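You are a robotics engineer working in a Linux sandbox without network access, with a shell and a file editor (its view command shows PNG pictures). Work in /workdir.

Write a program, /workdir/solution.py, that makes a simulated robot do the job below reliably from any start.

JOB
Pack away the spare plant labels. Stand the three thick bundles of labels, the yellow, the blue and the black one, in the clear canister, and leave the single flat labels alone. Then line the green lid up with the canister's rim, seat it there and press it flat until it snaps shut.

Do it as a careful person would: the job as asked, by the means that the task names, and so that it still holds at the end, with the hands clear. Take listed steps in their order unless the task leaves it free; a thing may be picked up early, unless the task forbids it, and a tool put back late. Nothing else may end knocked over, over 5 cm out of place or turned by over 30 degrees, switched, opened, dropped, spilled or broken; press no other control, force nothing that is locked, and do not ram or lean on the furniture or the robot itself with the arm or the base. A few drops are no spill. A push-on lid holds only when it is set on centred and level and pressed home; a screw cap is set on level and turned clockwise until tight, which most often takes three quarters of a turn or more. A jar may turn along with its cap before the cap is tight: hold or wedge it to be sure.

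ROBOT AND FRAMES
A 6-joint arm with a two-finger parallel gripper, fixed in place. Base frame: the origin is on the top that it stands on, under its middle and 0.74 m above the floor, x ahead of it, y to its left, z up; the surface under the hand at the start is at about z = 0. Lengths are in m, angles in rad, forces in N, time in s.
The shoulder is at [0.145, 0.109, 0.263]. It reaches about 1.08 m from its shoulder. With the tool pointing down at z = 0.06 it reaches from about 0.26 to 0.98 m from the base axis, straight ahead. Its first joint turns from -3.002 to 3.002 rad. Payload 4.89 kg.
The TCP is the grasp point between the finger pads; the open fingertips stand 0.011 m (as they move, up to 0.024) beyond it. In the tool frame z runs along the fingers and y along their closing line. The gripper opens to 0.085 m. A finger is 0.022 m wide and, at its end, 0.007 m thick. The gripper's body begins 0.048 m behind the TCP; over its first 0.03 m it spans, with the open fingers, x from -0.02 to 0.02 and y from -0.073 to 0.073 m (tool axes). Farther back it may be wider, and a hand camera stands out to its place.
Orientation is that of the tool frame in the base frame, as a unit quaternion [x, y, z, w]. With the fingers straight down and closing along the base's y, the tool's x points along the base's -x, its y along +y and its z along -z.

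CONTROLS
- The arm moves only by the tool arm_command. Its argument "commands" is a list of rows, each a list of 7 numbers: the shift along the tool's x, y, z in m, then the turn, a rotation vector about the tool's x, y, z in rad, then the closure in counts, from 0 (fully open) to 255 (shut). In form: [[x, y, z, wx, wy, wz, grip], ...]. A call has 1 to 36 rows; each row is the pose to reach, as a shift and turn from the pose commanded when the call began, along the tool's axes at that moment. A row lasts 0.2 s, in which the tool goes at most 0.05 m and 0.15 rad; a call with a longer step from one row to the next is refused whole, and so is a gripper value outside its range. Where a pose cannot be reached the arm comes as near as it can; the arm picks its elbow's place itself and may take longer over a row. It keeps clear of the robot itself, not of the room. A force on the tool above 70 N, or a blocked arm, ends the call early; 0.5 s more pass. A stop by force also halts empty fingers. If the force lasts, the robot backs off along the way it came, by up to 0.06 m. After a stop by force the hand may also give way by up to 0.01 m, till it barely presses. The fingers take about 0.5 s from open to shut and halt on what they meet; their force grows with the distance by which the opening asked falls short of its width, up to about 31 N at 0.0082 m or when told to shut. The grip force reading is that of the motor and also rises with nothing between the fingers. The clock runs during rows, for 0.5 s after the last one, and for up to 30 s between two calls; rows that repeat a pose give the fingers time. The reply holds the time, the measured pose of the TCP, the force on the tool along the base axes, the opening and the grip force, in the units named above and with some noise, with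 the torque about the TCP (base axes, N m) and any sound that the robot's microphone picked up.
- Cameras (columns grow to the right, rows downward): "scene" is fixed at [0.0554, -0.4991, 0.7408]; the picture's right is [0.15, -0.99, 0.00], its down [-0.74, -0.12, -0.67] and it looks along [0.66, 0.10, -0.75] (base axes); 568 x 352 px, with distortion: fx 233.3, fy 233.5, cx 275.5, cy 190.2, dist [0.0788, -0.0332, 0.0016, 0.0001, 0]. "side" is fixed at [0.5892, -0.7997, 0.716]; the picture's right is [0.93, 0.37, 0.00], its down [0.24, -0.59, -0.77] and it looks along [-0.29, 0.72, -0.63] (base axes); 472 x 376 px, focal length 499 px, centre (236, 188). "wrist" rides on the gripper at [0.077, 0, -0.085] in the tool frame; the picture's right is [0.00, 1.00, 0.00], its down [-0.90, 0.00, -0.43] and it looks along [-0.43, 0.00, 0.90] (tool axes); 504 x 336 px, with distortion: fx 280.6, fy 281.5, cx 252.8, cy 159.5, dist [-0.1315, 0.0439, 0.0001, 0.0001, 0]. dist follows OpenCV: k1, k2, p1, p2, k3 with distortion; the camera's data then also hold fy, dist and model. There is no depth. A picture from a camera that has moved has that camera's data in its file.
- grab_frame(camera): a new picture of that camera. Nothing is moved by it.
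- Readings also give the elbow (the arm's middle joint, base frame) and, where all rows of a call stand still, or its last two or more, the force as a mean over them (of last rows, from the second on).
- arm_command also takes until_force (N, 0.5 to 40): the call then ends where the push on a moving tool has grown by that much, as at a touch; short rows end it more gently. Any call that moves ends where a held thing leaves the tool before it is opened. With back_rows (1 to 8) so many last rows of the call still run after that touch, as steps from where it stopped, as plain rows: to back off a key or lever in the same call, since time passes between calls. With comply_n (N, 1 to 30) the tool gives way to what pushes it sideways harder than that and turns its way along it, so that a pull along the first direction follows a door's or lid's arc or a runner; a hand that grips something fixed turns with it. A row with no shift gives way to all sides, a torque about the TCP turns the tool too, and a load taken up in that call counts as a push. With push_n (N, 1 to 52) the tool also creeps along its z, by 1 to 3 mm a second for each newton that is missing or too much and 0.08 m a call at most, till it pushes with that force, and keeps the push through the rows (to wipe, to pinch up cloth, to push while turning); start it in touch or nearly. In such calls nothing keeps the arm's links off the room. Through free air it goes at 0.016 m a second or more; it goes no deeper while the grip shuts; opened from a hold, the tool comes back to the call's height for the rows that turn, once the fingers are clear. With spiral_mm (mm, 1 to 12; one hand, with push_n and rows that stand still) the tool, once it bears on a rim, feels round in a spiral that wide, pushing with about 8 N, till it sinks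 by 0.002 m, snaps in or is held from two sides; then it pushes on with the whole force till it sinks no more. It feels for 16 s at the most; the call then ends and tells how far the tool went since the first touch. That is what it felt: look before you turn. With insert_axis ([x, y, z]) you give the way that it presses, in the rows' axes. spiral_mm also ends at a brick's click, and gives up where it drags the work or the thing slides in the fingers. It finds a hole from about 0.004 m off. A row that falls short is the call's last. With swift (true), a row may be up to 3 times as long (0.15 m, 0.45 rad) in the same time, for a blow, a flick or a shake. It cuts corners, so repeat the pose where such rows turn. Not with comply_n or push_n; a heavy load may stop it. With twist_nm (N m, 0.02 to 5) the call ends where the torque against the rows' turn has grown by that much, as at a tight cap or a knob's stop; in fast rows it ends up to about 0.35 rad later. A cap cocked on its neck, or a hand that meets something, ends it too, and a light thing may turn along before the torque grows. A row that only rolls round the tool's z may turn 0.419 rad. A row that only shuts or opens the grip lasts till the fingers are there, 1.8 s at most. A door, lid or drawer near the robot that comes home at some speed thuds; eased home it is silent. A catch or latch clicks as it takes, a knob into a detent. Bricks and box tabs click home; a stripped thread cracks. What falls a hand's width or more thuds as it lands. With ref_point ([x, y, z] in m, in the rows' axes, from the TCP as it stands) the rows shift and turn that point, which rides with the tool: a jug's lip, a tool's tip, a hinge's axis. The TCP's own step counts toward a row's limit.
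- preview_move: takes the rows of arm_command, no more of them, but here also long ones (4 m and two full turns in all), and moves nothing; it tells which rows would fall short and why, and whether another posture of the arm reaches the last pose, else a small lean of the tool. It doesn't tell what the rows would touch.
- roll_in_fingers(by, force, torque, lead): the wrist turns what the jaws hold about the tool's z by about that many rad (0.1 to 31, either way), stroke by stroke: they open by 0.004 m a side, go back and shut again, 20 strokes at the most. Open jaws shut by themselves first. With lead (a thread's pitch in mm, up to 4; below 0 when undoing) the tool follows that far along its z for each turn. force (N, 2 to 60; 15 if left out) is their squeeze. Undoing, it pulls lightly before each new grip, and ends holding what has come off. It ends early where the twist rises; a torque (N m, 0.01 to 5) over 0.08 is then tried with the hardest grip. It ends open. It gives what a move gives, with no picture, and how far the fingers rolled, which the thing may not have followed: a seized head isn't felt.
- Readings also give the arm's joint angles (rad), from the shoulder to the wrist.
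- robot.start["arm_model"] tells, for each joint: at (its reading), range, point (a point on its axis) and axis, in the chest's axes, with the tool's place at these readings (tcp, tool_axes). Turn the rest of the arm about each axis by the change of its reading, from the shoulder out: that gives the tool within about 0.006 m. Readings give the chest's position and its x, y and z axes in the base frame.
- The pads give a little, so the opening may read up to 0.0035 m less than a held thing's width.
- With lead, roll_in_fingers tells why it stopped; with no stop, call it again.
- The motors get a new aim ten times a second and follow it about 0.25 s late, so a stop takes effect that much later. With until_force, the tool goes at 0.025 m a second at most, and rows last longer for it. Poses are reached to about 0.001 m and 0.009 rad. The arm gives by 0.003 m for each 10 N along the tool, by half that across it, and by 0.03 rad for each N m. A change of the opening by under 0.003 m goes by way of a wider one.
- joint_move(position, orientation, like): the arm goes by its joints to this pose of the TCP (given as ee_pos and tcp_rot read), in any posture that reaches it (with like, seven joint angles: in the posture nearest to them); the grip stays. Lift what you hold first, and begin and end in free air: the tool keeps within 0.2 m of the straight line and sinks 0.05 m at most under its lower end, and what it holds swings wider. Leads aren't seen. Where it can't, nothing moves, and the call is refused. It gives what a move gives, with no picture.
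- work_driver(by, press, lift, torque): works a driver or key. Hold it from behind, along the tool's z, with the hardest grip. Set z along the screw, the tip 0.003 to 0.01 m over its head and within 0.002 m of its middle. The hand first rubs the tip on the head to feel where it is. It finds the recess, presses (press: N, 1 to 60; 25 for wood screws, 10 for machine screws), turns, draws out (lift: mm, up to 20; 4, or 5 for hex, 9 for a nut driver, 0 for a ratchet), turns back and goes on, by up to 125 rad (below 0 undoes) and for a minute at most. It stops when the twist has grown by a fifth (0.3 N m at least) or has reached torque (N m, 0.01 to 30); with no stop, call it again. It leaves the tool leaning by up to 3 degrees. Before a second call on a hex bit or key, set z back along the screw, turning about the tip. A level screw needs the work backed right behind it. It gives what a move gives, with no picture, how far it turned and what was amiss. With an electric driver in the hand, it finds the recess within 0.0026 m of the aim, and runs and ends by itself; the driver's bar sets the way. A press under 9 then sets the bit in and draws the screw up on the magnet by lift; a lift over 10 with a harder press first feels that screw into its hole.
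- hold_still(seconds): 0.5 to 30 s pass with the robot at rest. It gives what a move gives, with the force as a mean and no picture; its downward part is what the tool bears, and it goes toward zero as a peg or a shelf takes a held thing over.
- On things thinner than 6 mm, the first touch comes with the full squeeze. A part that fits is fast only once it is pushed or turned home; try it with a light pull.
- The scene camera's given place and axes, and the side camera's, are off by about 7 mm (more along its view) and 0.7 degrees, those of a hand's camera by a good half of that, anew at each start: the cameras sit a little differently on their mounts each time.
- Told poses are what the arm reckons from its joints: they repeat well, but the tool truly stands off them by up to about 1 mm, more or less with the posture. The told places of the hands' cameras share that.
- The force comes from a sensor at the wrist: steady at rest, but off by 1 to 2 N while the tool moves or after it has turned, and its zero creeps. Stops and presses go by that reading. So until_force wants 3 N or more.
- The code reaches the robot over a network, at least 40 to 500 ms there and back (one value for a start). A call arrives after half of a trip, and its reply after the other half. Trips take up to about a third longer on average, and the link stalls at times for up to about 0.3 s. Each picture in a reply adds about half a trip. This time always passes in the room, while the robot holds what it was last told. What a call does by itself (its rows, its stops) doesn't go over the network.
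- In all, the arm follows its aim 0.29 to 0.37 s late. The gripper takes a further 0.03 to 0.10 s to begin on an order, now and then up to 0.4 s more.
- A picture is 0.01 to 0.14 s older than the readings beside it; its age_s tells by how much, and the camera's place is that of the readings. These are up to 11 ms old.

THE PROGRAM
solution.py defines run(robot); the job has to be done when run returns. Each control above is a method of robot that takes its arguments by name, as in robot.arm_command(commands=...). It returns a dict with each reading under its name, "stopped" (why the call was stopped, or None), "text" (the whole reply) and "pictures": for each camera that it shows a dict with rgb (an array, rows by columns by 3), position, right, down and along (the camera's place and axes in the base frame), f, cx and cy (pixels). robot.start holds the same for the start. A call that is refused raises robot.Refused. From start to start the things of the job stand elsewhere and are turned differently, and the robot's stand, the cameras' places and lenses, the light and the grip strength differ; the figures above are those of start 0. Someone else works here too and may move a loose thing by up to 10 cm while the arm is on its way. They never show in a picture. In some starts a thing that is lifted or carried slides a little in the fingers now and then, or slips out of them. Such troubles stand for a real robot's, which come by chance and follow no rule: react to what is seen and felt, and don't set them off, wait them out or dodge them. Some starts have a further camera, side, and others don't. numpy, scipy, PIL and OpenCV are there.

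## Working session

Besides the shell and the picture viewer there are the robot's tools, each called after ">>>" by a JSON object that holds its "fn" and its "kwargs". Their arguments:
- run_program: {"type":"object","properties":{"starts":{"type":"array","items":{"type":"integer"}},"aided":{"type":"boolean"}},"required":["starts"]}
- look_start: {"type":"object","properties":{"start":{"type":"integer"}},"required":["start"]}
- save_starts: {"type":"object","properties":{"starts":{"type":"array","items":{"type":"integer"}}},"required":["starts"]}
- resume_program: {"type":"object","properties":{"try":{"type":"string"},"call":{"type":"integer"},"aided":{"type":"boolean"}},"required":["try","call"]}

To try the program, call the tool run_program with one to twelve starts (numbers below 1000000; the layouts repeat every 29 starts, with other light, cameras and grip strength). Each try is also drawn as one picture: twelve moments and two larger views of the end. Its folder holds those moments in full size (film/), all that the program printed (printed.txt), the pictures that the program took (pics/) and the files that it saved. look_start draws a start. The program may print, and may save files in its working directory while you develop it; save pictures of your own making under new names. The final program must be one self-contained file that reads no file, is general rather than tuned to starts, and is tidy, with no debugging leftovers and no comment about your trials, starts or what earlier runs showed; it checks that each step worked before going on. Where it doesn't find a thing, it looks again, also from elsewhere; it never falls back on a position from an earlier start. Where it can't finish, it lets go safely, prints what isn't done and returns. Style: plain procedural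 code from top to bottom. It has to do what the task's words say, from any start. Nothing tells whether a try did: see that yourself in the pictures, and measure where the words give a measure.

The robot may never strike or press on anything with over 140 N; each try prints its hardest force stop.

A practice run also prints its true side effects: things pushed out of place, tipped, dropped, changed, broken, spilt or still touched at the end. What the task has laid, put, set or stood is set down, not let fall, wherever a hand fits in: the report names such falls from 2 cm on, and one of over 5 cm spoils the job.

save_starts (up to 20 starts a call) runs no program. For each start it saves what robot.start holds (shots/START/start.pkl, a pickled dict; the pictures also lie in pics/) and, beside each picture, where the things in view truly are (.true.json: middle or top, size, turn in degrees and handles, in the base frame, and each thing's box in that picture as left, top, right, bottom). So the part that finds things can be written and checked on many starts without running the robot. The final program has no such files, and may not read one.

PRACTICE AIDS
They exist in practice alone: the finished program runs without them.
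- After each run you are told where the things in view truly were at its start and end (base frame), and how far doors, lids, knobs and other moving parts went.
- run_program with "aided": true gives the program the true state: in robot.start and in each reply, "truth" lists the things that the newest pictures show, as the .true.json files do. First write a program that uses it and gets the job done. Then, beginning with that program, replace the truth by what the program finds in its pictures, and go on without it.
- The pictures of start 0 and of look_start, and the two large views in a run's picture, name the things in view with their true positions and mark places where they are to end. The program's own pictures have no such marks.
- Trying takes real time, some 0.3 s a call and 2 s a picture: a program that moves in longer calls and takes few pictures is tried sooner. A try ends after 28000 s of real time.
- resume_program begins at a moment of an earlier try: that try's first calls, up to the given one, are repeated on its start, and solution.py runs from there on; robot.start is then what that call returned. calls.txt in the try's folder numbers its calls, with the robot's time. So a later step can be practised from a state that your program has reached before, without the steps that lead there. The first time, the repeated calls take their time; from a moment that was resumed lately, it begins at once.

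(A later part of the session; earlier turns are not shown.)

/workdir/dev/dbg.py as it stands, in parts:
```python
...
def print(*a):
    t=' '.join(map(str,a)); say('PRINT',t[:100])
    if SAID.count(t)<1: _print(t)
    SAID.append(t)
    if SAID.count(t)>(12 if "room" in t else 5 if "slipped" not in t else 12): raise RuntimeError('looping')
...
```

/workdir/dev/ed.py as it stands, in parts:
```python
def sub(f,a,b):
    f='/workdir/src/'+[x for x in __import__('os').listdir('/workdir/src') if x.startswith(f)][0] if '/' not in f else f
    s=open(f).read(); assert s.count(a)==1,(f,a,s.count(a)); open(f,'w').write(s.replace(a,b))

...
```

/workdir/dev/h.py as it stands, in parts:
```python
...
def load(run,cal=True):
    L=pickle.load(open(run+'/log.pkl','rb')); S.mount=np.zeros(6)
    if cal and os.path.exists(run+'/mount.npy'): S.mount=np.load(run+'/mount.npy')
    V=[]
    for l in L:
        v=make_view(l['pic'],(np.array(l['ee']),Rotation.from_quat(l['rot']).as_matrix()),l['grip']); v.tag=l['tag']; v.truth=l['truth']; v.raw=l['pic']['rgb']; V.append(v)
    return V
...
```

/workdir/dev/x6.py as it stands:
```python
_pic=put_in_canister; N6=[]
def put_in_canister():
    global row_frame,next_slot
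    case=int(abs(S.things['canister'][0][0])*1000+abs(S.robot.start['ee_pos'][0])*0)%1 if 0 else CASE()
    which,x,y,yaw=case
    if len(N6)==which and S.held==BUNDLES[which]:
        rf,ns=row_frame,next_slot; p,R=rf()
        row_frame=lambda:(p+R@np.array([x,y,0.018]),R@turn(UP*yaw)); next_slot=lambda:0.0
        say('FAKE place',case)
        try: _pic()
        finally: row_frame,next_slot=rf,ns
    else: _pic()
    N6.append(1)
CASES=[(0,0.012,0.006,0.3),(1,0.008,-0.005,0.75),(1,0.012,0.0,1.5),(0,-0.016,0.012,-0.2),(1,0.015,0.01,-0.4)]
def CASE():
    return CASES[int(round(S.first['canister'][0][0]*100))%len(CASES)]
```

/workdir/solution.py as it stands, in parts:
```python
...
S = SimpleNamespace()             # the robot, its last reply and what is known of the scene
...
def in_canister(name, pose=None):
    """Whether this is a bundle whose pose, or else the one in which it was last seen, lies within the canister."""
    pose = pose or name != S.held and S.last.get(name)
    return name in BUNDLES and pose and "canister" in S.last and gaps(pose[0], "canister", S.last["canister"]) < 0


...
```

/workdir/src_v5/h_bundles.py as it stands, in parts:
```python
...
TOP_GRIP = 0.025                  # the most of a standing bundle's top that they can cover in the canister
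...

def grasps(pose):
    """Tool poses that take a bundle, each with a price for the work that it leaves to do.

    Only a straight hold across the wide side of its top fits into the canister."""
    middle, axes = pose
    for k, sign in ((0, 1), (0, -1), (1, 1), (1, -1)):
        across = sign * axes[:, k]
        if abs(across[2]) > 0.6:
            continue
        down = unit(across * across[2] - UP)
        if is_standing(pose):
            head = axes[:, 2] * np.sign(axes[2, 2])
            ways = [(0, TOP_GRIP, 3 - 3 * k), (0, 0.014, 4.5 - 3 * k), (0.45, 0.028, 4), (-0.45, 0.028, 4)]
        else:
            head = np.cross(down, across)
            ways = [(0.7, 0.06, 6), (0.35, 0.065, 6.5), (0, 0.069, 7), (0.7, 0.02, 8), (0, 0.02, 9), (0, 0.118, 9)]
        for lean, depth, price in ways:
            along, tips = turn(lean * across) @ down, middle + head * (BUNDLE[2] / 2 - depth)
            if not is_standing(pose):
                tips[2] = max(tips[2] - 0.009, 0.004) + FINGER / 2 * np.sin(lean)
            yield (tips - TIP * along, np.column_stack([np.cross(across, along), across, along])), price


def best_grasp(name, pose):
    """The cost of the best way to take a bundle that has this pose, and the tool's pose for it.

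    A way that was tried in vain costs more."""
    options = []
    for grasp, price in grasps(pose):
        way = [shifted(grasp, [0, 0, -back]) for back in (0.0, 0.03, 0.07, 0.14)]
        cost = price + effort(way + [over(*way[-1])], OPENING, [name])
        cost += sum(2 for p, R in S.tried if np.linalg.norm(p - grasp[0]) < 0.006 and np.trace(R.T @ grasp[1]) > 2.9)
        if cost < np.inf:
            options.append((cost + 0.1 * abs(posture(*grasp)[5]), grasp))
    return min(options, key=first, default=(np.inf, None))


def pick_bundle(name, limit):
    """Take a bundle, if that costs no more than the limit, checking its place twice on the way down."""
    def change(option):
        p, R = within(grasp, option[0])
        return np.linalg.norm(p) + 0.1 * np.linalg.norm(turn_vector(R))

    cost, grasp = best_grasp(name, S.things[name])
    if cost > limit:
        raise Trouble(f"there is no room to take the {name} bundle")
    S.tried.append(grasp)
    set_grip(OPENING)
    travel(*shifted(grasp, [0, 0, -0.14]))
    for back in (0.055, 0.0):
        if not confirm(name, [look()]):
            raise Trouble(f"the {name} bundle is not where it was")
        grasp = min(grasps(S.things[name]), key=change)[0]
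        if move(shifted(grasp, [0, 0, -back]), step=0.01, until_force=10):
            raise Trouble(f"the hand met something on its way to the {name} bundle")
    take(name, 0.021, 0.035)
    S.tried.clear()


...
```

>>> {"fn": "run_program", "kwargs": {"starts": [1041,1042,1043,1045,15], "aided": true}}

```text
start 1041: the program ran to its end; ended at 319 s after 176 calls; force stops 0; side effects: none; picture: runs/097_start1041/film.png
truly, at the start (base frame, m): bundle of plant labels middle [0.653, -0.159, 0.069], turned -45.0 degrees; label canister middle [0.289, -0.469, 0.092], turned 99.0 degrees; bundle of plant labels middle [0.359, -0.322, 0.069], turned 54.0 degrees; bundle of plant labels middle [0.409, -0.119, 0.069], turned -179.0 degrees; plant mister trigger middle [0.894, -0.278, 0.18], turned to -0.0 degrees (shut 0.0, open 20.0); wooden dibber middle [0.56, -0.373, 0.007], turned -141.0 degrees; plant mister middle [0.866, -0.265, 0.112], turned 155.0 degrees; sponge middle [0.739, -0.371, 0.016]; plant label middle [0.454, -0.194, 0.001], turned 138.0 degrees; plant label middle [0.433, -0.22, 0.001], turned 133.0 degrees; plant label middle [0.413, -0.246, 0.001], turned 140.0 degrees
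truly, at the end (base frame, m): bundle of plant labels middle [0.318, -0.465, 0.073], turned -165.0 degrees; label canister middle [0.286, -0.474, 0.092], turned 104.0 degrees; bundle of plant labels middle [0.359, -0.322, 0.069], turned 54.0 degrees; bundle of plant labels middle [0.275, -0.488, 0.073], turned 168.0 degrees; seed packet middle [0.129, -0.395, 0.001], turned -49.0 degrees; soil block middle [0.115, -0.618, 0.026], turned 131.0 degrees; soil block middle [0.154, -0.663, 0.026], turned 130.0 degrees; garden marker middle [0.487, -0.567, 0.009], turned 131.0 degrees; soil block middle [0.189, -0.703, 0.026], turned 132.0 degrees; soil block middle [0.078, -0.649, 0.026], turned 131.0 degrees; soil block middle [0.117, -0.694, 0.026], turned 132.0 degrees; plant label middle [0.392, -0.272, 0.001], turned 133.0 degrees; soil block middle [0.225, -0.744, 0.026], turned 131.0 degrees; marker cap middle [0.528, -0.532, 0.01], turned 131.0 degrees; soil block middle [0.153, -0.735, 0.026], turned 131.0 degrees; seed packet middle [0.441, -0.715, 0.02], turned 140.0 degrees
truly, parts that move: plant mister trigger turns from 0 (shut) to 20 (open) degrees: -0 at the start, -0 to -0 on the way, -0 at the end
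the hand met something on its way to the blue bundle
there is no room to take the blue bundle
                                                                    ^^^^^^^^^^^^^^^^^^^^^^^^^^^^^
RuntimeError: looping

start 1042: the program ran to its end; ended at 325 s after 173 calls; force stops 0; side effects: label bundle is still touched; picture: runs/097_start1042/film.png
truly, at the start (base frame, m): bundle of plant labels middle [0.626, -0.305, 0.069], turned 46.0 degrees; label canister middle [0.363, -0.514, 0.092], turned 98.0 degrees; bundle of plant labels middle [0.218, -0.471, 0.069], turned 54.0 degrees; bundle of plant labels middle [0.526, -0.25, 0.069], turned -46.0 degrees; plant mister trigger middle [0.859, -0.313, 0.18], turned to -0.0 degrees (shut 0.0, open 20.0)
truly, at the end (base frame, m): bundle of plant labels middle [0.391, -0.508, 0.073], turned 19.0 degrees; label canister middle [0.363, -0.513, 0.092], turned 98.0 degrees; bundle of plant labels middle [0.218, -0.471, 0.069], turned 54.0 degrees; bundle of plant labels middle [0.357, -0.508, 0.073], turned -129.0 degrees; garden marker middle [0.452, -0.602, 0.009], turned 131.0 degrees; marker cap middle [0.493, -0.567, 0.01], turned 131.0 degrees; wooden dibber middle [0.525, -0.408, 0.007], turned -141.0 degrees; plant label middle [0.357, -0.308, 0.001], turned 133.0 degrees; plant label middle [0.378, -0.281, 0.001], turned 140.0 degrees; seed packet middle [0.405, -0.75, 0.02], turned 140.0 degrees; plant label middle [0.398, -0.255, 0.001], turned 133.0 degrees; seed packet middle [0.094, -0.431, 0.001], turned -49.0 degrees; seed packet middle [0.346, -0.793, 0.003], turned 79.0 degrees; seed packet middle [0.389, -0.799, 0.005], turned 141.0 degrees; plant label middle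 [0.419, -0.229, 0.001], turned 138.0 degrees; seed packet middle [0.426, -0.793, 0.001], turned 123.0 degrees
truly, parts that move: plant mister trigger turns from 0 (shut) to 20 (open) degrees: -0 at the start, -0 to -0 on the way, -0 at the end
there is no room to take the blue bundle
the hand met something on its way to the blue bundle
                                                                    ^^^^^^^^^^^^^^^^^^^^^^^^^^^^^
RuntimeError: looping

start 1043: the program ran to its end; ended at 642 s after 348 calls; force stops 0; side effects: none; picture: runs/097_start1043/film.png
truly, at the start (base frame, m): bundle of plant labels middle [0.705, -0.272, 0.069], turned 14.0 degrees; label canister middle [0.267, -0.475, 0.092], turned 19.0 degrees; bundle of plant labels middle [0.274, -0.293, 0.069], turned 111.0 degrees; bundle of plant labels middle [0.359, -0.028, 0.069], turned 16.0 degrees; canister lid middle [0.594, -0.042, 0.014], turned 135.0 degrees; plant label middle [0.454, -0.194, 0.001], turned 138.0 degrees; plant mister trigger middle [0.894, -0.278, 0.18], turned to -0.0 degrees (shut 0.0, open 20.0)
truly, at the end (base frame, m): bundle of plant labels middle [0.278, -0.505, 0.073], turned -71.0 degrees; label canister middle [0.266, -0.474, 0.092], turned 19.0 degrees; bundle of plant labels middle [0.257, -0.445, 0.073], turned 108.0 degrees; bundle of plant labels middle [0.266, -0.475, 0.073], turned 109.0 degrees; canister lid middle [0.266, -0.475, 0.18], turned -162.0 degrees; soil block middle [0.115, -0.618, 0.026], turned 131.0 degrees; seed packet middle [0.129, -0.395, 0.001], turned -49.0 degrees; soil block middle [0.154, -0.663, 0.026], turned 130.0 degrees; soil block middle [0.189, -0.703, 0.026], turned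 132.0 degrees; soil block middle [0.078, -0.649, 0.026], turned 131.0 degrees; garden marker middle [0.487, -0.567, 0.009], turned 131.0 degrees; soil block middle [0.117, -0.694, 0.026], turned 132.0 degrees; soil block middle [0.225, -0.744, 0.026], turned 131.0 degrees; plant label middle [0.392, -0.272, 0.001], turned 133.0 degrees
truly, parts that move: plant mister trigger turns from 0 (shut) to 20 (open) degrees: -0 at the start, -0 to -0 on the way, -0 at the end; soil blocker plunger slides from 0 (shut) to 53 (open) mm: -0 at the start, -0 to -0 on the way, -0 at the end
the yellow bundle slipped out
the blue bundle slipped out
Done: the three bundles stand in the canister, and its lid has snapped shut.

start 1045: the program ran to its end; ended at 310 s after 174 calls; force stops 0; side effects: canister is still touched; picture: runs/097_start1045/film.png
truly, at the start (base frame, m): bundle of plant labels middle [0.452, 0.051, 0.069], turned 21.0 degrees; label canister middle [0.529, -0.262, 0.092], turned -1.0 degrees; bundle of plant labels middle [0.301, -0.177, 0.069], turned 88.0 degrees; bundle of plant labels middle [0.385, -0.126, 0.069], turned -156.0 degrees; plant label middle [0.47, -0.115, 0.001], turned 178.0 degrees; plant label middle [0.466, -0.082, 0.001], turned -175.0 degrees
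truly, at the end (base frame, m): bundle of plant labels middle [0.549, -0.244, 0.073], turned 73.0 degrees; label canister middle [0.538, -0.258, 0.092], turned -7.0 degrees; bundle of plant labels middle [0.301, -0.177, 0.069], turned 88.0 degrees; bundle of plant labels middle [0.533, -0.289, 0.073], turned -97.0 degrees; plant label middle [0.47, -0.115, 0.001], turned 178.0 degrees; plant label middle [0.466, -0.082, 0.001], turned -175.0 degrees; garden marker middle [0.745, -0.257, 0.009], turned 176.0 degrees; marker cap middle [0.749, -0.203, 0.01], turned 176.0 degrees; plant label middle [0.462, -0.049, 0.001], turned 178.0 degrees; wooden dibber middle [0.66, -0.067, 0.007], turned -96.0 degrees; seed packet middle [0.371, -0.388, 0.001], turned -4.0 degrees; plant label middle [0.458, -0.016, 0.001], turned -177.0 degrees; seed packet middle [0.817, -0.394, 0.02], turned -175.0 degrees; soil block middle [0.518, -0.556, 0.026], turned 176.0 degrees; soil block middle [0.578, -0.56, 0.026], turned 175.0 degrees; soil block middle [0.631, -0.564, 0.026], turned 177.0 degrees
truly, parts that move: soil blocker plunger slides from 0 (shut) to 53 (open) mm: -0 at the start, -0 to -0 on the way, -0 at the end; plant mister trigger turns from 0 (shut) to 20 (open) degrees: -0 at the start, -0 to -0 on the way, -0 at the end
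the hand met something on its way to the yellow bundle
there is no room to take the yellow bundle
                                                                    ^^^^^^^^^^^^^^^^^^^^^^^^^^^^^
RuntimeError: looping

start 15: the program ran to its end; ended at 496 s after 261 calls; force stops 0; side effects: none; picture: runs/097_start15/film.png
truly, at the start (base frame, m): bundle of plant labels middle [0.455, -0.091, 0.069], turned 151.0 degrees; label canister middle [0.45, -0.435, 0.092], turned 26.0 degrees; bundle of plant labels middle [0.31, -0.267, 0.069], turned -28.0 degrees; bundle of plant labels middle [0.571, -0.221, 0.069], turned -10.0 degrees
truly, at the end (base frame, m): bundle of plant labels middle [0.438, -0.407, 0.073], turned 115.0 degrees; label canister middle [0.452, -0.435, 0.092], turned 26.0 degrees; bundle of plant labels middle [0.453, -0.434, 0.073], turned -64.0 degrees; bundle of plant labels middle [0.465, -0.461, 0.073], turned -65.0 degrees; canister lid middle [0.451, -0.435, 0.18], turned 26.0 degrees; marker cap middle [0.528, -0.532, 0.01], turned 131.0 degrees; wooden dibber middle [0.56, -0.373, 0.007], turned -141.0 degrees; garden marker middle [0.487, -0.567, 0.009], turned 131.0 degrees; plant label middle [0.392, -0.272, 0.001], turned 133.0 degrees; plant label middle [0.413, -0.246, 0.001], turned 140.0 degrees; plant label middle [0.433, -0.22, 0.001], turned 133.0 degrees; plant label middle [0.454, -0.194, 0.001], turned 138.0 degrees
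truly, parts that move: plant mister trigger turns from 0 (shut) to 20 (open) degrees: -0 at the start, -0 to -0 on the way, -0 at the end
Done: the three bundles stand in the canister, and its lid has snapped shut.
```

```bash
cd /workdir; for s in 1041 1042 1045 15 1043; do echo "== $s"; sed -n '/FAKE/,$p' runs/097_start$s/trace.txt | grep -vE "PRINT|^ |Traceback|^$|pick_bundle|no room" | cut -c1-120 | uniq | head -34; done
```

```text
== 1041
22 163s FAKE place (1, 0.015, 0.01, -0.4)
22 163s put_in_canister
23 171s   confirm canister 0.71 e[0 0 0] y-0.4 t0/0 
24 189s   confirm canister 0.55 e[1 1 0] y-0.4 t0/0 
24 189s   confirm yellow 0.84 e[ 0 -1  0] y0.3 t0/0 
24 189s   confirm blue 0.79 e[0 0 0] y-0.4 t0/0 
24 189s   room -4.5 blue [('yellow', -32), ('blue', 15)]
24 189s   grasp in can 12.7 wall 11.1 z 0.150 [-0.44 -0.9   0.  ]
25 197s   confirm blue 0.78 e[0 0 0] y-0.9 t0/0 
26 202s   confirm blue 0.75 e[0 0 0] y-0.5 t0/0 
26 205s   TROUBLE the hand met something on its way to the blue bundle
26 210s   room -4.3 blue [('yellow', -32), ('blue', 15)]
26 210s   grasp in can 12.7 wall 11.0 z 0.150 [0.44 0.9  0.  ]
27 219s   confirm blue 0.87 e[ 1 -1  0] y-0.4 t0/0 
28 225s   confirm blue 0.78 e[ 1 -1  0] y-0.4 t0/0 
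28 228s   TROUBLE the hand met something on its way to the blue bundle
28 232s   room -4.9 blue [('yellow', -32), ('blue', 15)]
28 232s   grasp in can 15.8 wall 12.2 z 0.150 [-0.44 -0.9   0.  ]
28 232s   room -4.9 blue [('yellow', -32), ('blue', 15)]
28 232s   grasp in can 15.8 wall 12.2 z 0.150 [-0.44 -0.9   0.  ]
28 232s   room -4.9 blue [('yellow', -32), ('blue', 15)]
28 232s   grasp in can 15.8 wall 12.2 z 0.150 [-0.44 -0.9   0.  ]
28 232s   room -4.9 blue [('yellow', -32), ('blue', 15)]
28 232s   grasp in can 15.8 wall 12.2 z 0.150 [-0.44 -0.9   0.  ]
28 232s   room -4.9 blue [('yellow', -32), ('blue', 15)]
28 232s   grasp in can 15.8 wall 12.2 z 0.150 [-0.44 -0.9   0.  ]
29 243s   confirm blue 0.75 e[0 0 0] y-0.2 t0/0 
30 248s   confirm blue 0.77 e[0 0 0] y-0.3 t0/0 
30 251s   TROUBLE the hand met something on its way to the blue bundle
30 256s   room -4.3 blue [('yellow', -32), ('blue', 16)]
30 256s   grasp in can 15.5 wall 11.8 z 0.150 [0.44 0.9  0.  ]
31 265s   confirm blue 0.86 e[ 1 -1  0] y0.5 t0/0 
32 271s   confirm blue 0.82 e[ 1 -1  0] y0.1 t0/0 
32 274s   TROUBLE the hand met something on its way to the blue bundle
== 1042
22 163s FAKE place (1, 0.008, -0.005, 0.75)
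22 163s put_in_canister
23 170s   confirm canister 0.66 e[-1  0  0] y0.2 t0/0 
24 189s   confirm canister 0.52 e[0 0 0] y0.3 t0/0 
24 189s   confirm yellow 0.91 e[-1 -1  0] y-0.2 t0/0 
24 189s   confirm blue 0.80 e[0 0 0] y1.0 t0/0 
24 189s   room -6.9 blue [('yellow', -30), ('blue', 6)]
24 189s   grasp in can 17.4 wall 5.1 z 0.150 [-0.72 -0.69  0.  ]
24 193s   room -6.9 blue [('yellow', -30), ('blue', 6)]
24 193s   grasp in can 17.4 wall 5.1 z 0.150 [-0.72 -0.69  0.  ]
24 193s   room -6.9 blue [('yellow', -30), ('blue', 6)]
24 193s   grasp in can 17.4 wall 5.1 z 0.150 [-0.72 -0.69  0.  ]
24 193s   room -6.9 blue [('yellow', -30), ('blue', 6)]
24 193s   grasp in can 17.4 wall 5.1 z 0.150 [-0.72 -0.69  0.  ]
24 193s   room -6.9 blue [('yellow', -30), ('blue', 6)]
24 193s   grasp in can 17.4 wall 5.1 z 0.150 [-0.72 -0.69  0.  ]
25 201s   confirm blue 0.82 e[0 1 0] y0.1 t0/0 
26 206s   confirm blue 0.70 e[0 0 0] y-0.1 t0/0 
26 210s   TROUBLE the hand met something on its way to the blue bundle
26 214s   room -6.4 blue [('yellow', -30), ('blue', 5)]
26 214s   grasp in can 17.2 wall 2.8 z 0.150 [-0.68  0.74  0.  ]
27 222s   confirm blue 0.80 e[0 0 0] y0.8 t0/0 
28 227s   confirm blue 0.76 e[0 0 0] y0.4 t0/0 
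28 231s   TROUBLE the hand met something on its way to the blue bundle
28 235s   room -6.9 blue [('yellow', -30), ('blue', 6)]
28 235s   grasp in can 17.8 wall 3.5 z 0.150 [ 0.68 -0.73  0.  ]
29 245s   confirm blue 0.83 e[0 0 0] y0.4 t0/0 
30 251s   confirm blue 0.79 e[-1  1  0] y0.6 t0/0 
30 254s   TROUBLE the hand met something on its way to the blue bundle
30 259s   room -7.2 blue [('yellow', -30), ('blue', 6)]
30 259s   grasp in can 17.5 wall 5.7 z 0.150 [0.73 0.69 0.  ]
31 272s   confirm blue 0.87 e[-1  0  0] y0.5 t0/0 
32 278s   confirm blue 0.86 e[-1 -1  0] y0.4 t0/0 
32 281s   TROUBLE the hand met something on its way to the blue bundle
== 1045
18 107s FAKE place (0, -0.016, 0.012, -0.2)
18 107s put_in_canister
19 114s   confirm canister 0.64 e[0 1 0] y0.6 t0/0 
20 132s   confirm canister 0.50 e[0 1 0] y0.1 t0/0 
20 132s   confirm yellow 0.93 e[-1  0  0] y-0.0 t0/0 
20 132s   room 18.5 None [('yellow', -15)]
21 141s   confirm blue 0.84 e[0 1 0] y-0.1 t0/0 
22 146s   confirm blue 0.85 e[0 1 0] y0.2 t0/0 
22 151s put_in_canister
23 159s   confirm canister 0.67 e[-1  1  0] y-0.6 t0/0 
24 177s   confirm canister 0.61 e[0 1 0] y-0.9 t0/0 
24 177s   confirm yellow 0.83 e[-1  1  0] y-0.7 t0/0 
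24 177s   confirm blue 0.77 e[-1  0  0] y1.9 t0/0 
24 177s   room -3.8 yellow [('yellow', -16), ('blue', 30)]
24 177s   grasp in can 12.7 wall 11.1 z 0.150 [0.17 0.99 0.  ]
25 189s   confirm yellow 0.85 e[0 1 0] y0.1 t0/0 
26 194s   confirm yellow 0.90 e[1 1 0] y-0.3 t0/0 
26 198s   TROUBLE the hand met something on its way to the yellow bundle
26 202s   room -3.5 yellow [('yellow', -16), ('blue', 30)]
26 202s   grasp in can 14.1 wall 12.4 z 0.150 [-0.16 -0.99  0.  ]
26 202s   room -3.5 yellow [('yellow', -16), ('blue', 30)]
26 202s   grasp in can 14.1 wall 12.4 z 0.150 [-0.16 -0.99  0.  ]
26 202s   room -3.5 yellow [('yellow', -16), ('blue', 30)]
26 202s   grasp in can 14.1 wall 12.4 z 0.150 [-0.16 -0.99  0.  ]
26 202s   room -3.5 yellow [('yellow', -16), ('blue', 30)]
26 202s   grasp in can 14.1 wall 12.4 z 0.150 [-0.16 -0.99  0.  ]
26 202s   room -3.5 yellow [('yellow', -16), ('blue', 30)]
26 202s   grasp in can 14.1 wall 12.4 z 0.150 [-0.16 -0.99  0.  ]
27 212s   confirm yellow 0.95 e[0 1 0] y0.2 t0/0 
28 218s   confirm yellow 0.83 e[-1  1  0] y-0.5 t0/0 
28 221s   TROUBLE the hand met something on its way to the yellow bundle
28 225s   room -3.4 yellow [('yellow', -16), ('blue', 30)]
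28 225s   grasp in can 14.5 wall 10.9 z 0.150 [0.17 0.99 0.  ]
29 235s   confirm yellow 0.85 e[1 1 0] y-0.2 t0/0 
== 15
18 122s FAKE place (0, 0.012, 0.006, 0.3)
18 122s put_in_canister
19 130s   confirm canister 0.60 e[3 0 0] y0.3 t0/0 
20 149s   confirm canister 0.49 e[ 3 -1  0] y-0.2 t0/0 
20 149s   confirm yellow 0.84 e[ 3 -1  0] y-0.2 t0/0 
20 149s   room 13.0 None [('yellow', 11)]
21 158s   confirm blue 0.78 e[2 0 0] y0.1 t0/0 
22 164s   confirm blue 0.78 e[2 0 0] y-0.1 t0/0 
22 170s put_in_canister
23 176s   confirm canister 0.58 e[2 0 0] y-0.4 t0/0 
24 196s   confirm canister 0.42 e[ 2 -1  0] y-1.4 t0/0 
24 196s   confirm yellow 0.70 e[ 3 -1  0] y0.3 t0/0 
24 196s   confirm blue 0.78 e[ 3 -1  0] y0.2 t0/0 
24 196s   room -7.6 yellow [('yellow', 10), ('blue', -30)]
24 196s   grasp in can 2.7 wall 1.2 z 0.150 [ 0.34 -0.94  0.  ]
25 204s   confirm yellow 0.62 e[ 3 -1  0] y0.6 t0/0 
26 210s   confirm yellow 0.57 e[ 3 -1  0] y1.0 t0/0 
26 216s put_in_canister
27 221s   confirm canister 0.69 e[ 3 -1  0] y-0.1 t0/0 
28 240s   confirm canister 0.56 e[ 3 -2  0] y0.5 t0/0 
28 240s   confirm yellow 0.73 e[ 3 -1  0] y0.1 t0/0 
28 240s   confirm blue 0.86 e[ 3 -1  0] y-0.2 t0/0 
28 240s   room 4.9 None [('yellow', 32), ('blue', -29)]
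29 249s   confirm black 0.83 e[3 0 0] y0.4 t0/0 
30 255s   confirm black 0.84 e[3 0 0] y0.0 t0/0 
30 260s put_in_canister
31 266s   confirm canister 0.62 e[ 3 -1  0] y0.0 t0/0 
32 286s   confirm canister 0.48 e[ 2 -2  0] y0.4 t0/0 
32 286s   confirm yellow 0.71 e[3 0 0] y0.2 t0/0 
32 286s   confirm blue 0.72 e[ 3 -1  0] y-0.5 t0/0 
32 286s   confirm black 0.75 e[ 3 -1  0] y-0.2 t0/0 
32 286s fetch_lid
32 286s slide_lid
33 300s   confirm lid 0.84 e[ 1  0 -1] y0.3 t0/0 
== 1043
27 205s FAKE place (1, 0.012, 0.0, 1.5)
27 205s put_in_canister
27 206s   TROUBLE the blue bundle slipped out
30 228s   confirm lid 0.86 e[ 0  0 -1] y0.3 t0/0 
30 228s   search blue 3 True 0.88/0.14 [ 0.364 -0.024  0.069] e[0 0 0] y-0.4 t0/0
30 228s   room 36.9 None [('yellow', -31)]
31 238s   confirm blue 0.84 e[-1 -1  0] y0.3 t0/0 
32 243s   confirm blue 0.89 e[-1  0  0] y0.3 t0/0 
32 248s FAKE place (1, 0.012, 0.0, 1.5)
32 248s put_in_canister
33 258s   confirm canister 0.64 e[0 0 0] y1.1 t0/0 
34 276s   confirm canister 0.56 e[0 1 0] y-0.6 t0/0 
34 276s   confirm yellow 0.91 e[0 1 0] y-0.0 t0/0 
34 276s   confirm blue 0.89 e[0 1 0] y-0.3 t0/0 
34 276s   room -5.1 blue [('yellow', -32), ('blue', 11)]
34 276s   grasp in can 5.4 wall 0.9 z 0.150 [-0.05 -1.    0.  ]
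35 286s   confirm blue 0.84 e[0 0 0] y-0.8 t0/0 
36 292s   confirm blue 0.76 e[0 0 0] y0.1 t0/0 
36 297s stand_on_table
36 313s   room 38.3 None [('yellow', -32)]
37 322s   confirm black 0.87 e[0 0 0] y-0.1 t0/0 
38 328s   confirm black 0.87 e[0 0 0] y-0.2 t0/0 
38 333s put_in_canister
39 339s   confirm canister 0.59 e[ 0 -1  0] y-1.3 t0/0 
40 357s   confirm canister 0.57 e[ 0 -1  0] y-1.6 t0/0 
40 357s   confirm yellow 0.89 e[0 1 0] y-0.4 t0/0 
40 357s   confirm black 0.86 e[-1 -1  0] y-0.4 t0/0 
43 376s   confirm lid 0.84  
43 376s   confirm canister 0.65 e[ 0 -1  0] y0.1 t0/0 
43 376s   search blue 3 True 0.89/0.46 [ 0.403 -0.42   0.069] e[-1  0  0] y0.4 t0/0
43 376s   room 5.4 None [('yellow', -31), ('black', 30)]
44 388s   confirm blue 0.86 e[-1  0  0] y0.5 t0/0 
45 394s   confirm blue 0.86 e[-1  0  0] y0.6 t0/0 
45 399s put_in_canister
```

```bash
cd /workdir && python3 - <<'EOF'
exec(open('dev/ed.py').read())
sub('h_','def grasps(pose):','def grasps(name, pose):')
sub('h_','''            ways = [(0, TOP_GRIP, 3 - 3 * k), (0, 0.014, 4.5 - 3 * k), (0.45, 0.028, 4), (-0.45, 0.028, 4)]
''','''            ways = [(0, TOP_GRIP, 3 - 3 * k), (0, 0.014, 4.5 - 3 * k)]
            ways += [(0, 0.008, 6 - 3 * k)] if in_canister(name, pose) else [(0.45, 0.028, 4), (-0.45, 0.028, 4)]
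''')
sub('h_','for grasp, price in grasps(pose):','for grasp, price in grasps(name, pose):')
sub('h_','min(grasps(S.things[name]), key=change)','min(grasps(name, S.things[name]), key=change)')
EOF
sed -n 14,88p src/h_bundles.py; sh dev/mk.sh; cat dev/x6.py >> solution.py
```

```text
    return bool(name in S.things and in_canister(name) and is_standing(S.things[name]))


def grasps(name, pose):
    """Tool poses that take a bundle, each with a price for the work that it leaves to do.

    Only a straight hold across the wide side of its top fits into the canister."""
    middle, axes = pose
    for k, sign in ((0, 1), (0, -1), (1, 1), (1, -1)):
        across = sign * axes[:, k]
        if abs(across[2]) > 0.6:
            continue
        down = unit(across * across[2] - UP)
        if is_standing(pose):
            head = axes[:, 2] * np.sign(axes[2, 2])
            ways = [(0, TOP_GRIP, 3 - 3 * k), (0, 0.014, 4.5 - 3 * k)]
            ways += [(0, 0.008, 6 - 3 * k)] if in_canister(name, pose) else [(0.45, 0.028, 4), (-0.45, 0.028, 4)]
        else:
            head = np.cross(down, across)
            ways = [(0.7, 0.06, 6), (0.35, 0.065, 6.5), (0, 0.069, 7), (0.7, 0.02, 8), (0, 0.02, 9), (0, 0.118, 9)]
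        for lean, depth, price in ways:
            along, tips = turn(lean * across) @ down, middle + head * (BUNDLE[2] / 2 - depth)
            if not is_standing(pose):
                tips[2] = max(tips[2] - 0.009, 0.004) + FINGER / 2 * np.sin(lean)
            yield (tips - TIP * along, np.column_stack([np.cross(across, along), across, along])), price


def wall_effort(grasp):
    """0 if the part of the hand that reaches into the canister is clear of its walls."""
    hand = placed(hand_cloud(OPENING), grasp)
    inside = hand[hand[:, 2] < CANISTER[2] - 0.002] * [1, 1, 0] + CANISTER[2] / 2 * UP
    return 1000 * (gaps(inside, "canister", S.last["canister"]) + 0.005).max(initial=0)


def best_grasp(name, pose):
    """The cost of the best way to take a bundle that has this pose, and the tool's pose for it.

    A way that was tried in vain costs more."""
    options = []
    for grasp, price in grasps(name, pose):
        way = [shifted(grasp, [0, 0, -back]) for back in (0.0, 0.03, 0.07, 0.14)]
        way.append(over(*way[-1]))
        if in_canister(name, pose):
            cost = price + effort(way, OPENING, [name, "canister"]) + wall_effort(grasp)
        else:
            cost = price + effort(way, OPENING, [name])
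        cost += sum(2 for p, R in S.tried if np.linalg.norm(p - grasp[0]) < 0.006 and np.trace(R.T @ grasp[1]) > 2.9)
        if cost < np.inf:
            options.append((cost + 0.1 * abs(posture(*grasp)[5]), grasp))
    return min(options, key=first, default=(np.inf, None))


def pick_bundle(name, limit):
    """Take a bundle, if that costs no more than the limit, checking its place twice on the way down."""
    def change(option):
        p, R = within(grasp, option[0])
        return np.linalg.norm(p) + 0.1 * np.linalg.norm(turn_vector(R))

    cost, grasp = best_grasp(name, locate(name))
    if cost > limit:
        raise Trouble(f"there is no room to take the {name} bundle")
    S.tried.append(grasp)
    set_grip(OPENING)
    travel(*shifted(grasp, [0, 0, -0.14]))
    for back in (0.055, 0.0):
        if not confirm(name, [look()]):
            raise Trouble(f"the {name} bundle is not where it was")
        grasp = min(grasps(name, S.things[name]), key=change)[0]
        if move(shifted(grasp, [0, 0, -back]), step=0.01, until_force=10):
            raise Trouble(f"the hand met something on its way to the {name} bundle")
    take(name, 0.021, 0.035)
    S.tried.clear()


def fits_canister():
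1521
```

>>> {"fn": "run_program", "kwargs": {"starts": [1041,1045,1049], "aided": true}}

```text
start 1041: the program ran to its end; ended at 324 s after 176 calls; force stops 0; side effects: canister is still touched; picture: runs/098_start1041/film.png
truly, at the start (base frame, m): bundle of plant labels middle [0.653, -0.159, 0.069], turned -45.0 degrees; label canister middle [0.289, -0.469, 0.092], turned 99.0 degrees; bundle of plant labels middle [0.359, -0.322, 0.069], turned 54.0 degrees; bundle of plant labels middle [0.409, -0.119, 0.069], turned -179.0 degrees; plant mister trigger middle [0.894, -0.278, 0.18], turned to -0.0 degrees (shut 0.0, open 20.0); wooden dibber middle [0.56, -0.373, 0.007], turned -141.0 degrees; plant mister middle [0.866, -0.265, 0.112], turned 155.0 degrees; sponge middle [0.739, -0.371, 0.016]; plant label middle [0.454, -0.194, 0.001], turned 138.0 degrees; plant label middle [0.433, -0.22, 0.001], turned 133.0 degrees; plant label middle [0.413, -0.246, 0.001], turned 140.0 degrees
truly, at the end (base frame, m): bundle of plant labels middle [0.317, -0.466, 0.073], turned -166.0 degrees; label canister middle [0.287, -0.474, 0.092], turned 103.0 degrees; bundle of plant labels middle [0.359, -0.322, 0.069], turned 54.0 degrees; bundle of plant labels middle [0.273, -0.488, 0.073], turned 169.0 degrees; seed packet middle [0.129, -0.395, 0.001], turned -49.0 degrees; soil block middle [0.115, -0.618, 0.026], turned 131.0 degrees; soil block middle [0.154, -0.663, 0.026], turned 130.0 degrees; soil block middle [0.189, -0.703, 0.026], turned 132.0 degrees; garden marker middle [0.487, -0.567, 0.009], turned 131.0 degrees; soil block middle [0.078, -0.649, 0.026], turned 131.0 degrees; soil block middle [0.117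, -0.694, 0.026], turned 132.0 degrees; soil block middle [0.225, -0.744, 0.026], turned 131.0 degrees; plant label middle [0.392, -0.272, 0.001], turned 133.0 degrees; marker cap middle [0.528, -0.532, 0.01], turned 131.0 degrees; soil block middle [0.153, -0.735, 0.026], turned 131.0 degrees; seed packet middle [0.441, -0.715, 0.02], turned 140.0 degrees
truly, parts that move: plant mister trigger turns from 0 (shut) to 20 (open) degrees: -0 at the start, -0 to -0 on the way, -0 at the end
the hand met something on its way to the blue bundle
                                                                    ^^^^^^^^^^^^^^^^^^^^^^^^^^^^^
RuntimeError: looping

start 1045: the program ran to its end; ended at 463 s after 269 calls; force stops 0; side effects: none; picture: runs/098_start1045/film.png
truly, at the start (base frame, m): bundle of plant labels middle [0.452, 0.051, 0.069], turned 21.0 degrees; label canister middle [0.529, -0.262, 0.092], turned -1.0 degrees; bundle of plant labels middle [0.301, -0.177, 0.069], turned 88.0 degrees; bundle of plant labels middle [0.385, -0.126, 0.069], turned -156.0 degrees; plant label middle [0.47, -0.115, 0.001], turned 178.0 degrees; plant label middle [0.466, -0.082, 0.001], turned -175.0 degrees
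truly, at the end (base frame, m): bundle of plant labels middle [0.529, -0.294, 0.073], turned -90.0 degrees; label canister middle [0.529, -0.263, 0.092], turned 0.0 degrees; bundle of plant labels middle [0.531, -0.261, 0.073], turned 89.0 degrees; bundle of plant labels middle [0.529, -0.23, 0.073], turned -91.0 degrees; canister lid middle [0.529, -0.263, 0.179], turned 180.0 degrees; plant label middle [0.47, -0.115, 0.001], turned 178.0 degrees; plant label middle [0.466, -0.082, 0.001], turned -175.0 degrees; garden marker middle [0.745, -0.257, 0.009], turned 176.0 degrees; seed packet middle [0.371, -0.388, 0.001], turned -4.0 degrees; marker cap middle [0.749, -0.203, 0.01], turned 176.0 degrees; plant label middle [0.462, -0.049, 0.001], turned 178.0 degrees; wooden dibber middle [0.66, -0.067, 0.007], turned -96.0 degrees
truly, parts that move: soil blocker plunger slides from 0 (shut) to 53 (open) mm: -0 at the start, -0 to -0 on the way, -0 at the end; plant mister trigger turns from 0 (shut) to 20 (open) degrees: -0 at the start, -0 to -0 on the way, -0 at the end
the yellow bundle slipped out
Done: the three bundles stand in the canister, and its lid has snapped shut.

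start 1049: the program ran to its end; ended at 789 s after 419 calls; force stops 0; side effects: packet on the floor; packet was pushed out of place; picture: runs/098_start1049/film.png
truly, at the start (base frame, m): bundle of plant labels middle [0.461, -0.301, 0.069], turned 139.0 degrees; label canister middle [0.378, -0.433, 0.092], turned -133.0 degrees; bundle of plant labels middle [0.246, -0.277, 0.069], turned -157.0 degrees; bundle of plant labels middle [0.515, -0.142, 0.069], turned 33.0 degrees
truly, at the end (base frame, m): bundle of plant labels middle [0.378, -0.438, 0.073], turned -46.0 degrees; label canister middle [0.377, -0.438, 0.092], turned -136.0 degrees; bundle of plant labels middle [0.356, -0.416, 0.073], turned 134.0 degrees; bundle of plant labels middle [0.4, -0.462, 0.073], turned -46.0 degrees; canister lid middle [0.377, -0.438, 0.179], turned -136.0 degrees; garden marker middle [0.487, -0.567, 0.009], turned 131.0 degrees; marker cap middle [0.528, -0.532, 0.01], turned 131.0 degrees; plant label middle [0.392, -0.272, 0.001], turned 133.0 degrees; wooden dibber middle [0.56, -0.373, 0.007], turned -141.0 degrees; plant label middle [0.413, -0.246, 0.001], turned 140.0 degrees; plant label middle [0.433, -0.22, 0.001], turned 133.0 degrees
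truly, parts that move: plant mister trigger turns from 0 (shut) to 20 (open) degrees: -0 at the start, -0 to -0 on the way, -0 at the end; soil blocker plunger slides from 0 (shut) to 53 (open) mm: -0 at the start, -0 to -0 on the way, -0 at the end
the yellow bundle slipped out
there is no room to take the yellow bundle
Done: the three bundles stand in the canister, and its lid has snapped shut.
```

```bash
cd /workdir; grep -vE "PRINT|confirm (lid|canister) 0.[5-9]" runs/098_start1049/trace.txt | cut -c1-120 | uniq | head -90; ls runs/098_start1049/film
```

```text
-1 0s take_stock
13 51s   search canister 14 True 0.69/0.32 [ 0.377 -0.434  0.092] e[-1 -1  0] y-0.4 t0/0
13 51s   search lid 14 True 0.82/0.07 [ 0.594 -0.044  0.014] 
16 82s   search yellow 17 True 0.72/0.19 [ 0.461 -0.302  0.069] e[ 0 -1  0] y0.1 t0/0
16 82s   search blue 17 True 0.79/0.47 [ 0.515 -0.143  0.069] e[ 0 -1  0] y0.3 t0/0
16 82s   search black 17 True 0.80/0.29 [ 0.246 -0.278  0.069] e[ 0 -1  0] y0.9 t0/0
16 82s   room 31.0 None []
16 82s pick_bundle yellow 14
17 104s   confirm yellow 0.73 e[ 0 -1  0] y1.4 t0/0 
18 110s   confirm yellow 0.64 e[ 0 -1  0] y1.1 t0/0 
18 115s FAKE place (0, -0.016, 0.012, -0.2)
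18 115s put_in_canister
18 119s   TROUBLE the yellow bundle slipped out
21 135s   search yellow 3 True 0.78/0.31 [ 0.475 -0.418  0.014] e[-1 -1 -2] y0.4 t89/90
21 135s   confirm blue 0.82 e[ 0 -2  0] y-1.1 t0/0 
21 135s   confirm black 0.80 e[ 0 -2  0] y-2.1 t0/0 
21 135s   room 31.0 None []
21 135s pick_bundle yellow 14
21 135s   TROUBLE there is no room to take the yellow bundle
21 135s   room 31.0 None []
21 135s pick_bundle yellow 14
21 135s   TROUBLE there is no room to take the yellow bundle
21 135s   room 31.0 None []
21 135s pick_bundle yellow 14
21 135s   TROUBLE there is no room to take the yellow bundle
21 135s   room 31.0 None []
21 135s pick_bundle yellow 14
21 135s   TROUBLE there is no room to take the yellow bundle
21 135s   room 31.0 None []
21 135s pick_bundle blue 14
22 144s   confirm blue 0.83 e[ 0 -1  0] y0.8 t0/0 
23 150s   confirm blue 0.78 e[0 0 0] y1.8 t0/0 
23 155s put_in_canister
25 181s   confirm canister 0.47 e[-1 -1  0] y-0.2 t0/0 
25 181s   confirm blue 0.79 e[ 0 -1  0] y0.4 t0/0 
25 181s   room 39.7 None [('blue', -34)]
25 181s pick_bundle black 14
26 190s   confirm black 0.85 e[-1 -2  0] y-0.3 t0/0 
27 196s   confirm black 0.81 e[-1 -1  0] y-0.6 t0/0 
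27 201s put_in_canister
29 227s   confirm blue 0.86 e[-1 -1  0] y0.7 t0/0 
29 227s   confirm black 0.84 e[-1 -1  0] y0.1 t0/0 
29 227s   room 6.1 None [('blue', -32), ('black', 31)]
29 227s pick_bundle yellow 22
30 236s   confirm yellow 0.74 e[-2 -1 -2] y0.4 t89/90 
31 242s   confirm yellow 0.68 e[-2 -1 -2] y0.3 t89/90 
31 247s stand_on_table
34 284s   search yellow 3 True 0.81/0.34 [ 0.537 -0.451  0.016] e[0 0 0] y-0.1 t89/90
34 284s   room 6.1 None [('blue', -32), ('black', 31)]
34 284s pick_bundle yellow 22
35 292s   confirm yellow 0.76 e[0 0 0] y-0.1 t89/90 
36 298s   confirm yellow 0.77 e[-1  0  0] y-0.1 t89/90 
36 303s stand_on_table
39 345s   search yellow 3 True 0.77/0.19 [ 0.363 -0.602  0.069] e[ 0 -1  0] y1.0 t0/0
39 345s   room 6.1 None [('blue', -32), ('black', 31)]
39 345s pick_bundle yellow 22
40 356s   confirm yellow 0.78 e[ 0 -1  0] y-0.8 t0/0 
41 361s   confirm yellow 0.82 e[ 0 -1  0] y-0.2 t0/0 
41 366s put_in_canister
41 369s   TROUBLE the yellow bundle slipped out
44 387s   search yellow 3 True 0.76/0.26 [ 0.355 -0.701  0.014] e[ 1 -1  0] y12.1 t87/89
44 387s   room 6.1 None [('blue', -32), ('black', 31)]
44 387s pick_bundle yellow 22
45 398s   confirm yellow 0.73 e[0 0 0] y12.3 t87/89 
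46 404s   confirm yellow 0.68 e[ 0 -1  0] y12.5 t87/89 
46 409s stand_on_table
49 443s   search yellow 3 True 0.67/0.42 [ 0.341 -0.624  0.013] e[0 0 0] y-89.8 t89/90
49 443s   room 6.1 None [('blue', -32), ('black', 31)]
49 443s pick_bundle yellow 22
50 458s   confirm yellow 0.75 e[-1  0  0] y-89.8 t89/90 
51 463s   confirm yellow 0.72 e[-1  0  0] y-89.8 t89/90 
51 469s stand_on_table
54 514s   search yellow 3 True 0.75/0.26 [ 0.328 -0.614  0.069] e[-1 -1  0] y-1.6 t0/180
54 514s   room 6.1 None [('blue', -32), ('black', 31)]
54 514s pick_bundle yellow 22
55 523s   confirm yellow 0.79 e[ 0 -1  0] y-0.5 t0/180 
56 529s   confirm yellow 0.69 e[-1  0  0] y-0.4 t0/180 
56 534s put_in_canister
58 558s   confirm canister 0.47 e[ 0 -2  0] y-0.5 t0/0 
58 558s   confirm yellow 0.51 e[ 0 -1  0] y0.3 t0/180 LOST
58 558s   confirm blue 0.78 e[-1 -1  0] y0.4 t0/0 
58 558s   confirm black 0.81 e[ 0 -2  0] y-0.7 t0/0 
61 576s   search yellow 3 True 0.71/0.30 [ 0.377 -0.439  0.073] e[-1 -1  0] y-0.3 t0/180
61 576s fetch_lid
61 576s slide_lid
63 615s fetch_lid
64 635s lay_lid
66 651s measure_hold
66 651s   hold [-54.  -0.  47.] e[-2  3  2] y0.2 t0/1
66 660s inspect_lid
00_0s.png
01_25s.png
02_50s.png
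03_101s.png
04_129s.png
05_172s.png
06_222s.png
07_288s.png
08_372s.png
09_516s.png
10_648s.png
11_789s.png
```

View /workdir/runs/098_start1049/film.png

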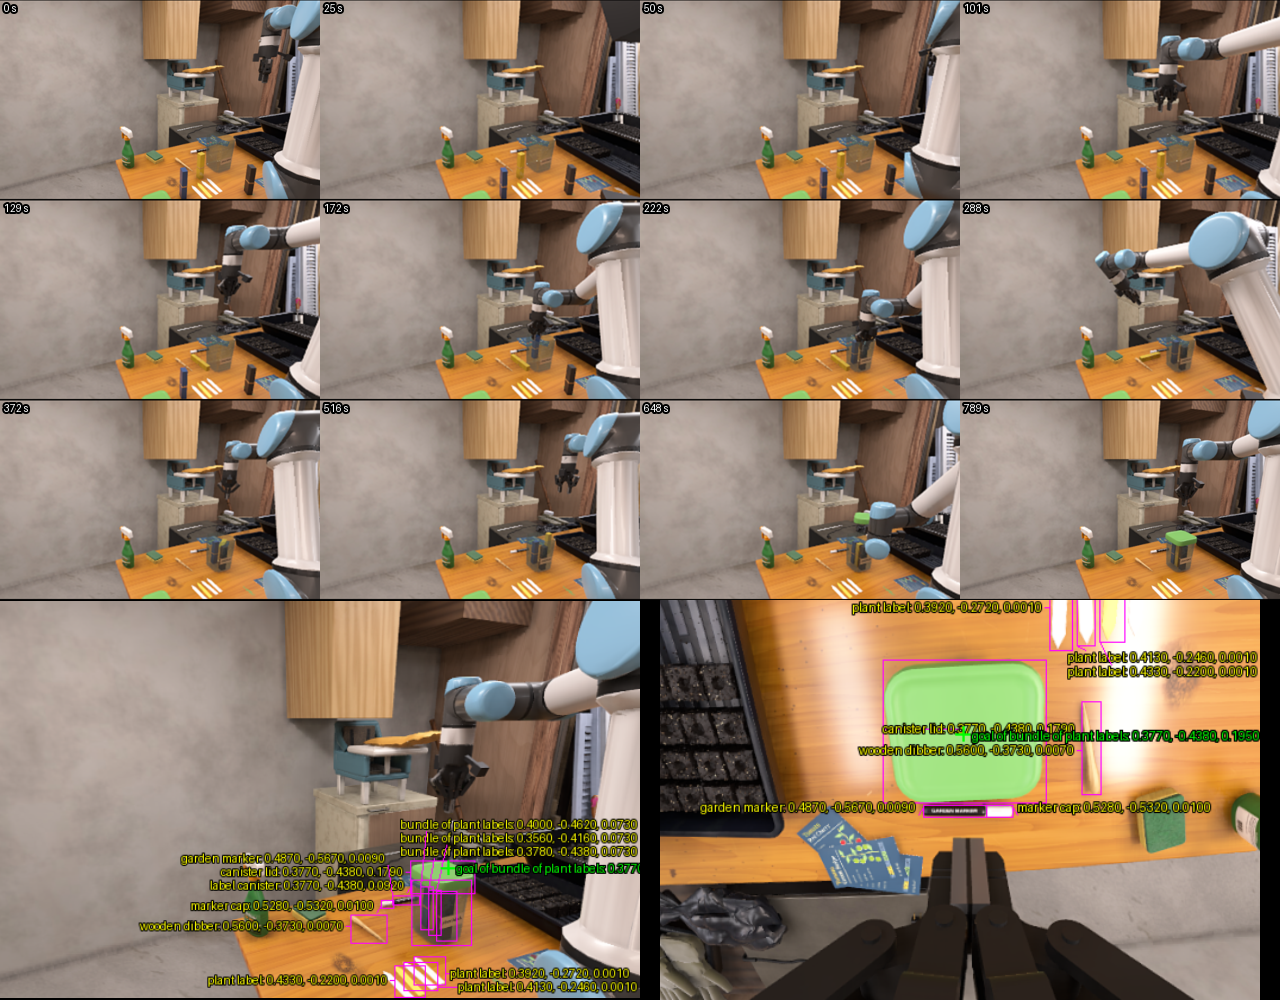

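```bash
cd /workdir && python3 - <<'EOF'
import pickle,cv2,numpy as np
L=pickle.load(open('runs/098_start1049/log.pkl','rb'))
for k in range(31,57):
    e=L[k]; print(k,e['tag'],int(e['time']),[tuple(np.round(t['centre'],3)) for t in e['truth'] or [] if 'packet' in t['name'] and t['centre'][1]<-0.6].__repr__().replace('np.float64','')[:150])
ims=[]
for k in (35,37,40,42,45,47):
    im=L[k]['pic']['rgb'][...,::-1].copy(); cv2.putText(im,'%d %s'%(k,L[k]['tag']),(4,20),0,0.7,(0,0,255),2); ims.append(im)
cv2.imwrite('out/a.png',np.vstack([np.hstack(ims[i:i+2]) for i in (0,2,4)]))
EOF
```

```text
31 pick_bundle 242 [((0.441), (-0.715), (0.02)), ((0.461), (-0.758), (0.001)), ((0.424), (-0.764), (0.005)), ((0.382), (-0.758), (0.003))]
32 look_from 272 []
33 look_from 278 []
34 look_from 283 []
35 pick_bundle 292 [((0.441), (-0.715), (0.02))]
36 pick_bundle 297 [((0.441), (-0.715), (0.02)), ((0.461), (-0.758), (0.001))]
37 look_from 334 [((0.441), (-0.715), (0.02))]
38 look_from 339 []
39 look_from 345 [((0.441), (-0.715), (0.02)), ((0.382), (-0.758), (0.003)), ((0.424), (-0.764), (0.005))]
40 pick_bundle 355 [((0.441), (-0.715), (0.02)), ((0.382), (-0.758), (0.003)), ((0.424), (-0.764), (0.005)), ((0.461), (-0.758), (0.001))]
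41 pick_bundle 361 [((0.441), (-0.715), (0.02)), ((0.382), (-0.758), (0.003)), ((0.424), (-0.764), (0.005)), ((0.461), (-0.758), (0.001))]
42 look_from 375 []
43 look_from 381 []
44 look_from 386 [((0.382), (-0.758), (0.003)), ((0.425), (-0.762), (0.005))]
45 pick_bundle 398 [((0.382), (-0.758), (0.003)), ((0.425), (-0.762), (0.005)), ((0.461), (-0.758), (0.001))]
46 pick_bundle 403 [((0.382), (-0.758), (0.003)), ((0.425), (-0.762), (0.005)), ((0.461), (-0.758), (0.001))]
47 look_from 432 [((0.425), (-0.763), (0.005)), ((0.382), (-0.758), (0.003))]
48 look_from 437 []
49 look_from 443 [((0.382), (-0.758), (0.003))]
50 pick_bundle 457 []
51 pick_bundle 463 [((0.382), (-0.758), (0.003)), ((0.425), (-0.763), (0.005))]
52 look_from 502 [((0.382), (-0.758), (0.003)), ((0.425), (-0.763), (0.005))]
53 look_from 508 []
54 look_from 513 [((0.382), (-0.758), (0.003))]
55 pick_bundle 523 [((0.382), (-0.758), (0.003)), ((0.425), (-0.763), (0.005)), ((0.461), (-0.758), (0.001))]
56 pick_bundle 528 [((0.382), (-0.758), (0.003)), ((0.425), (-0.763), (0.005)), ((0.461), (-0.758), (0.001))]
```

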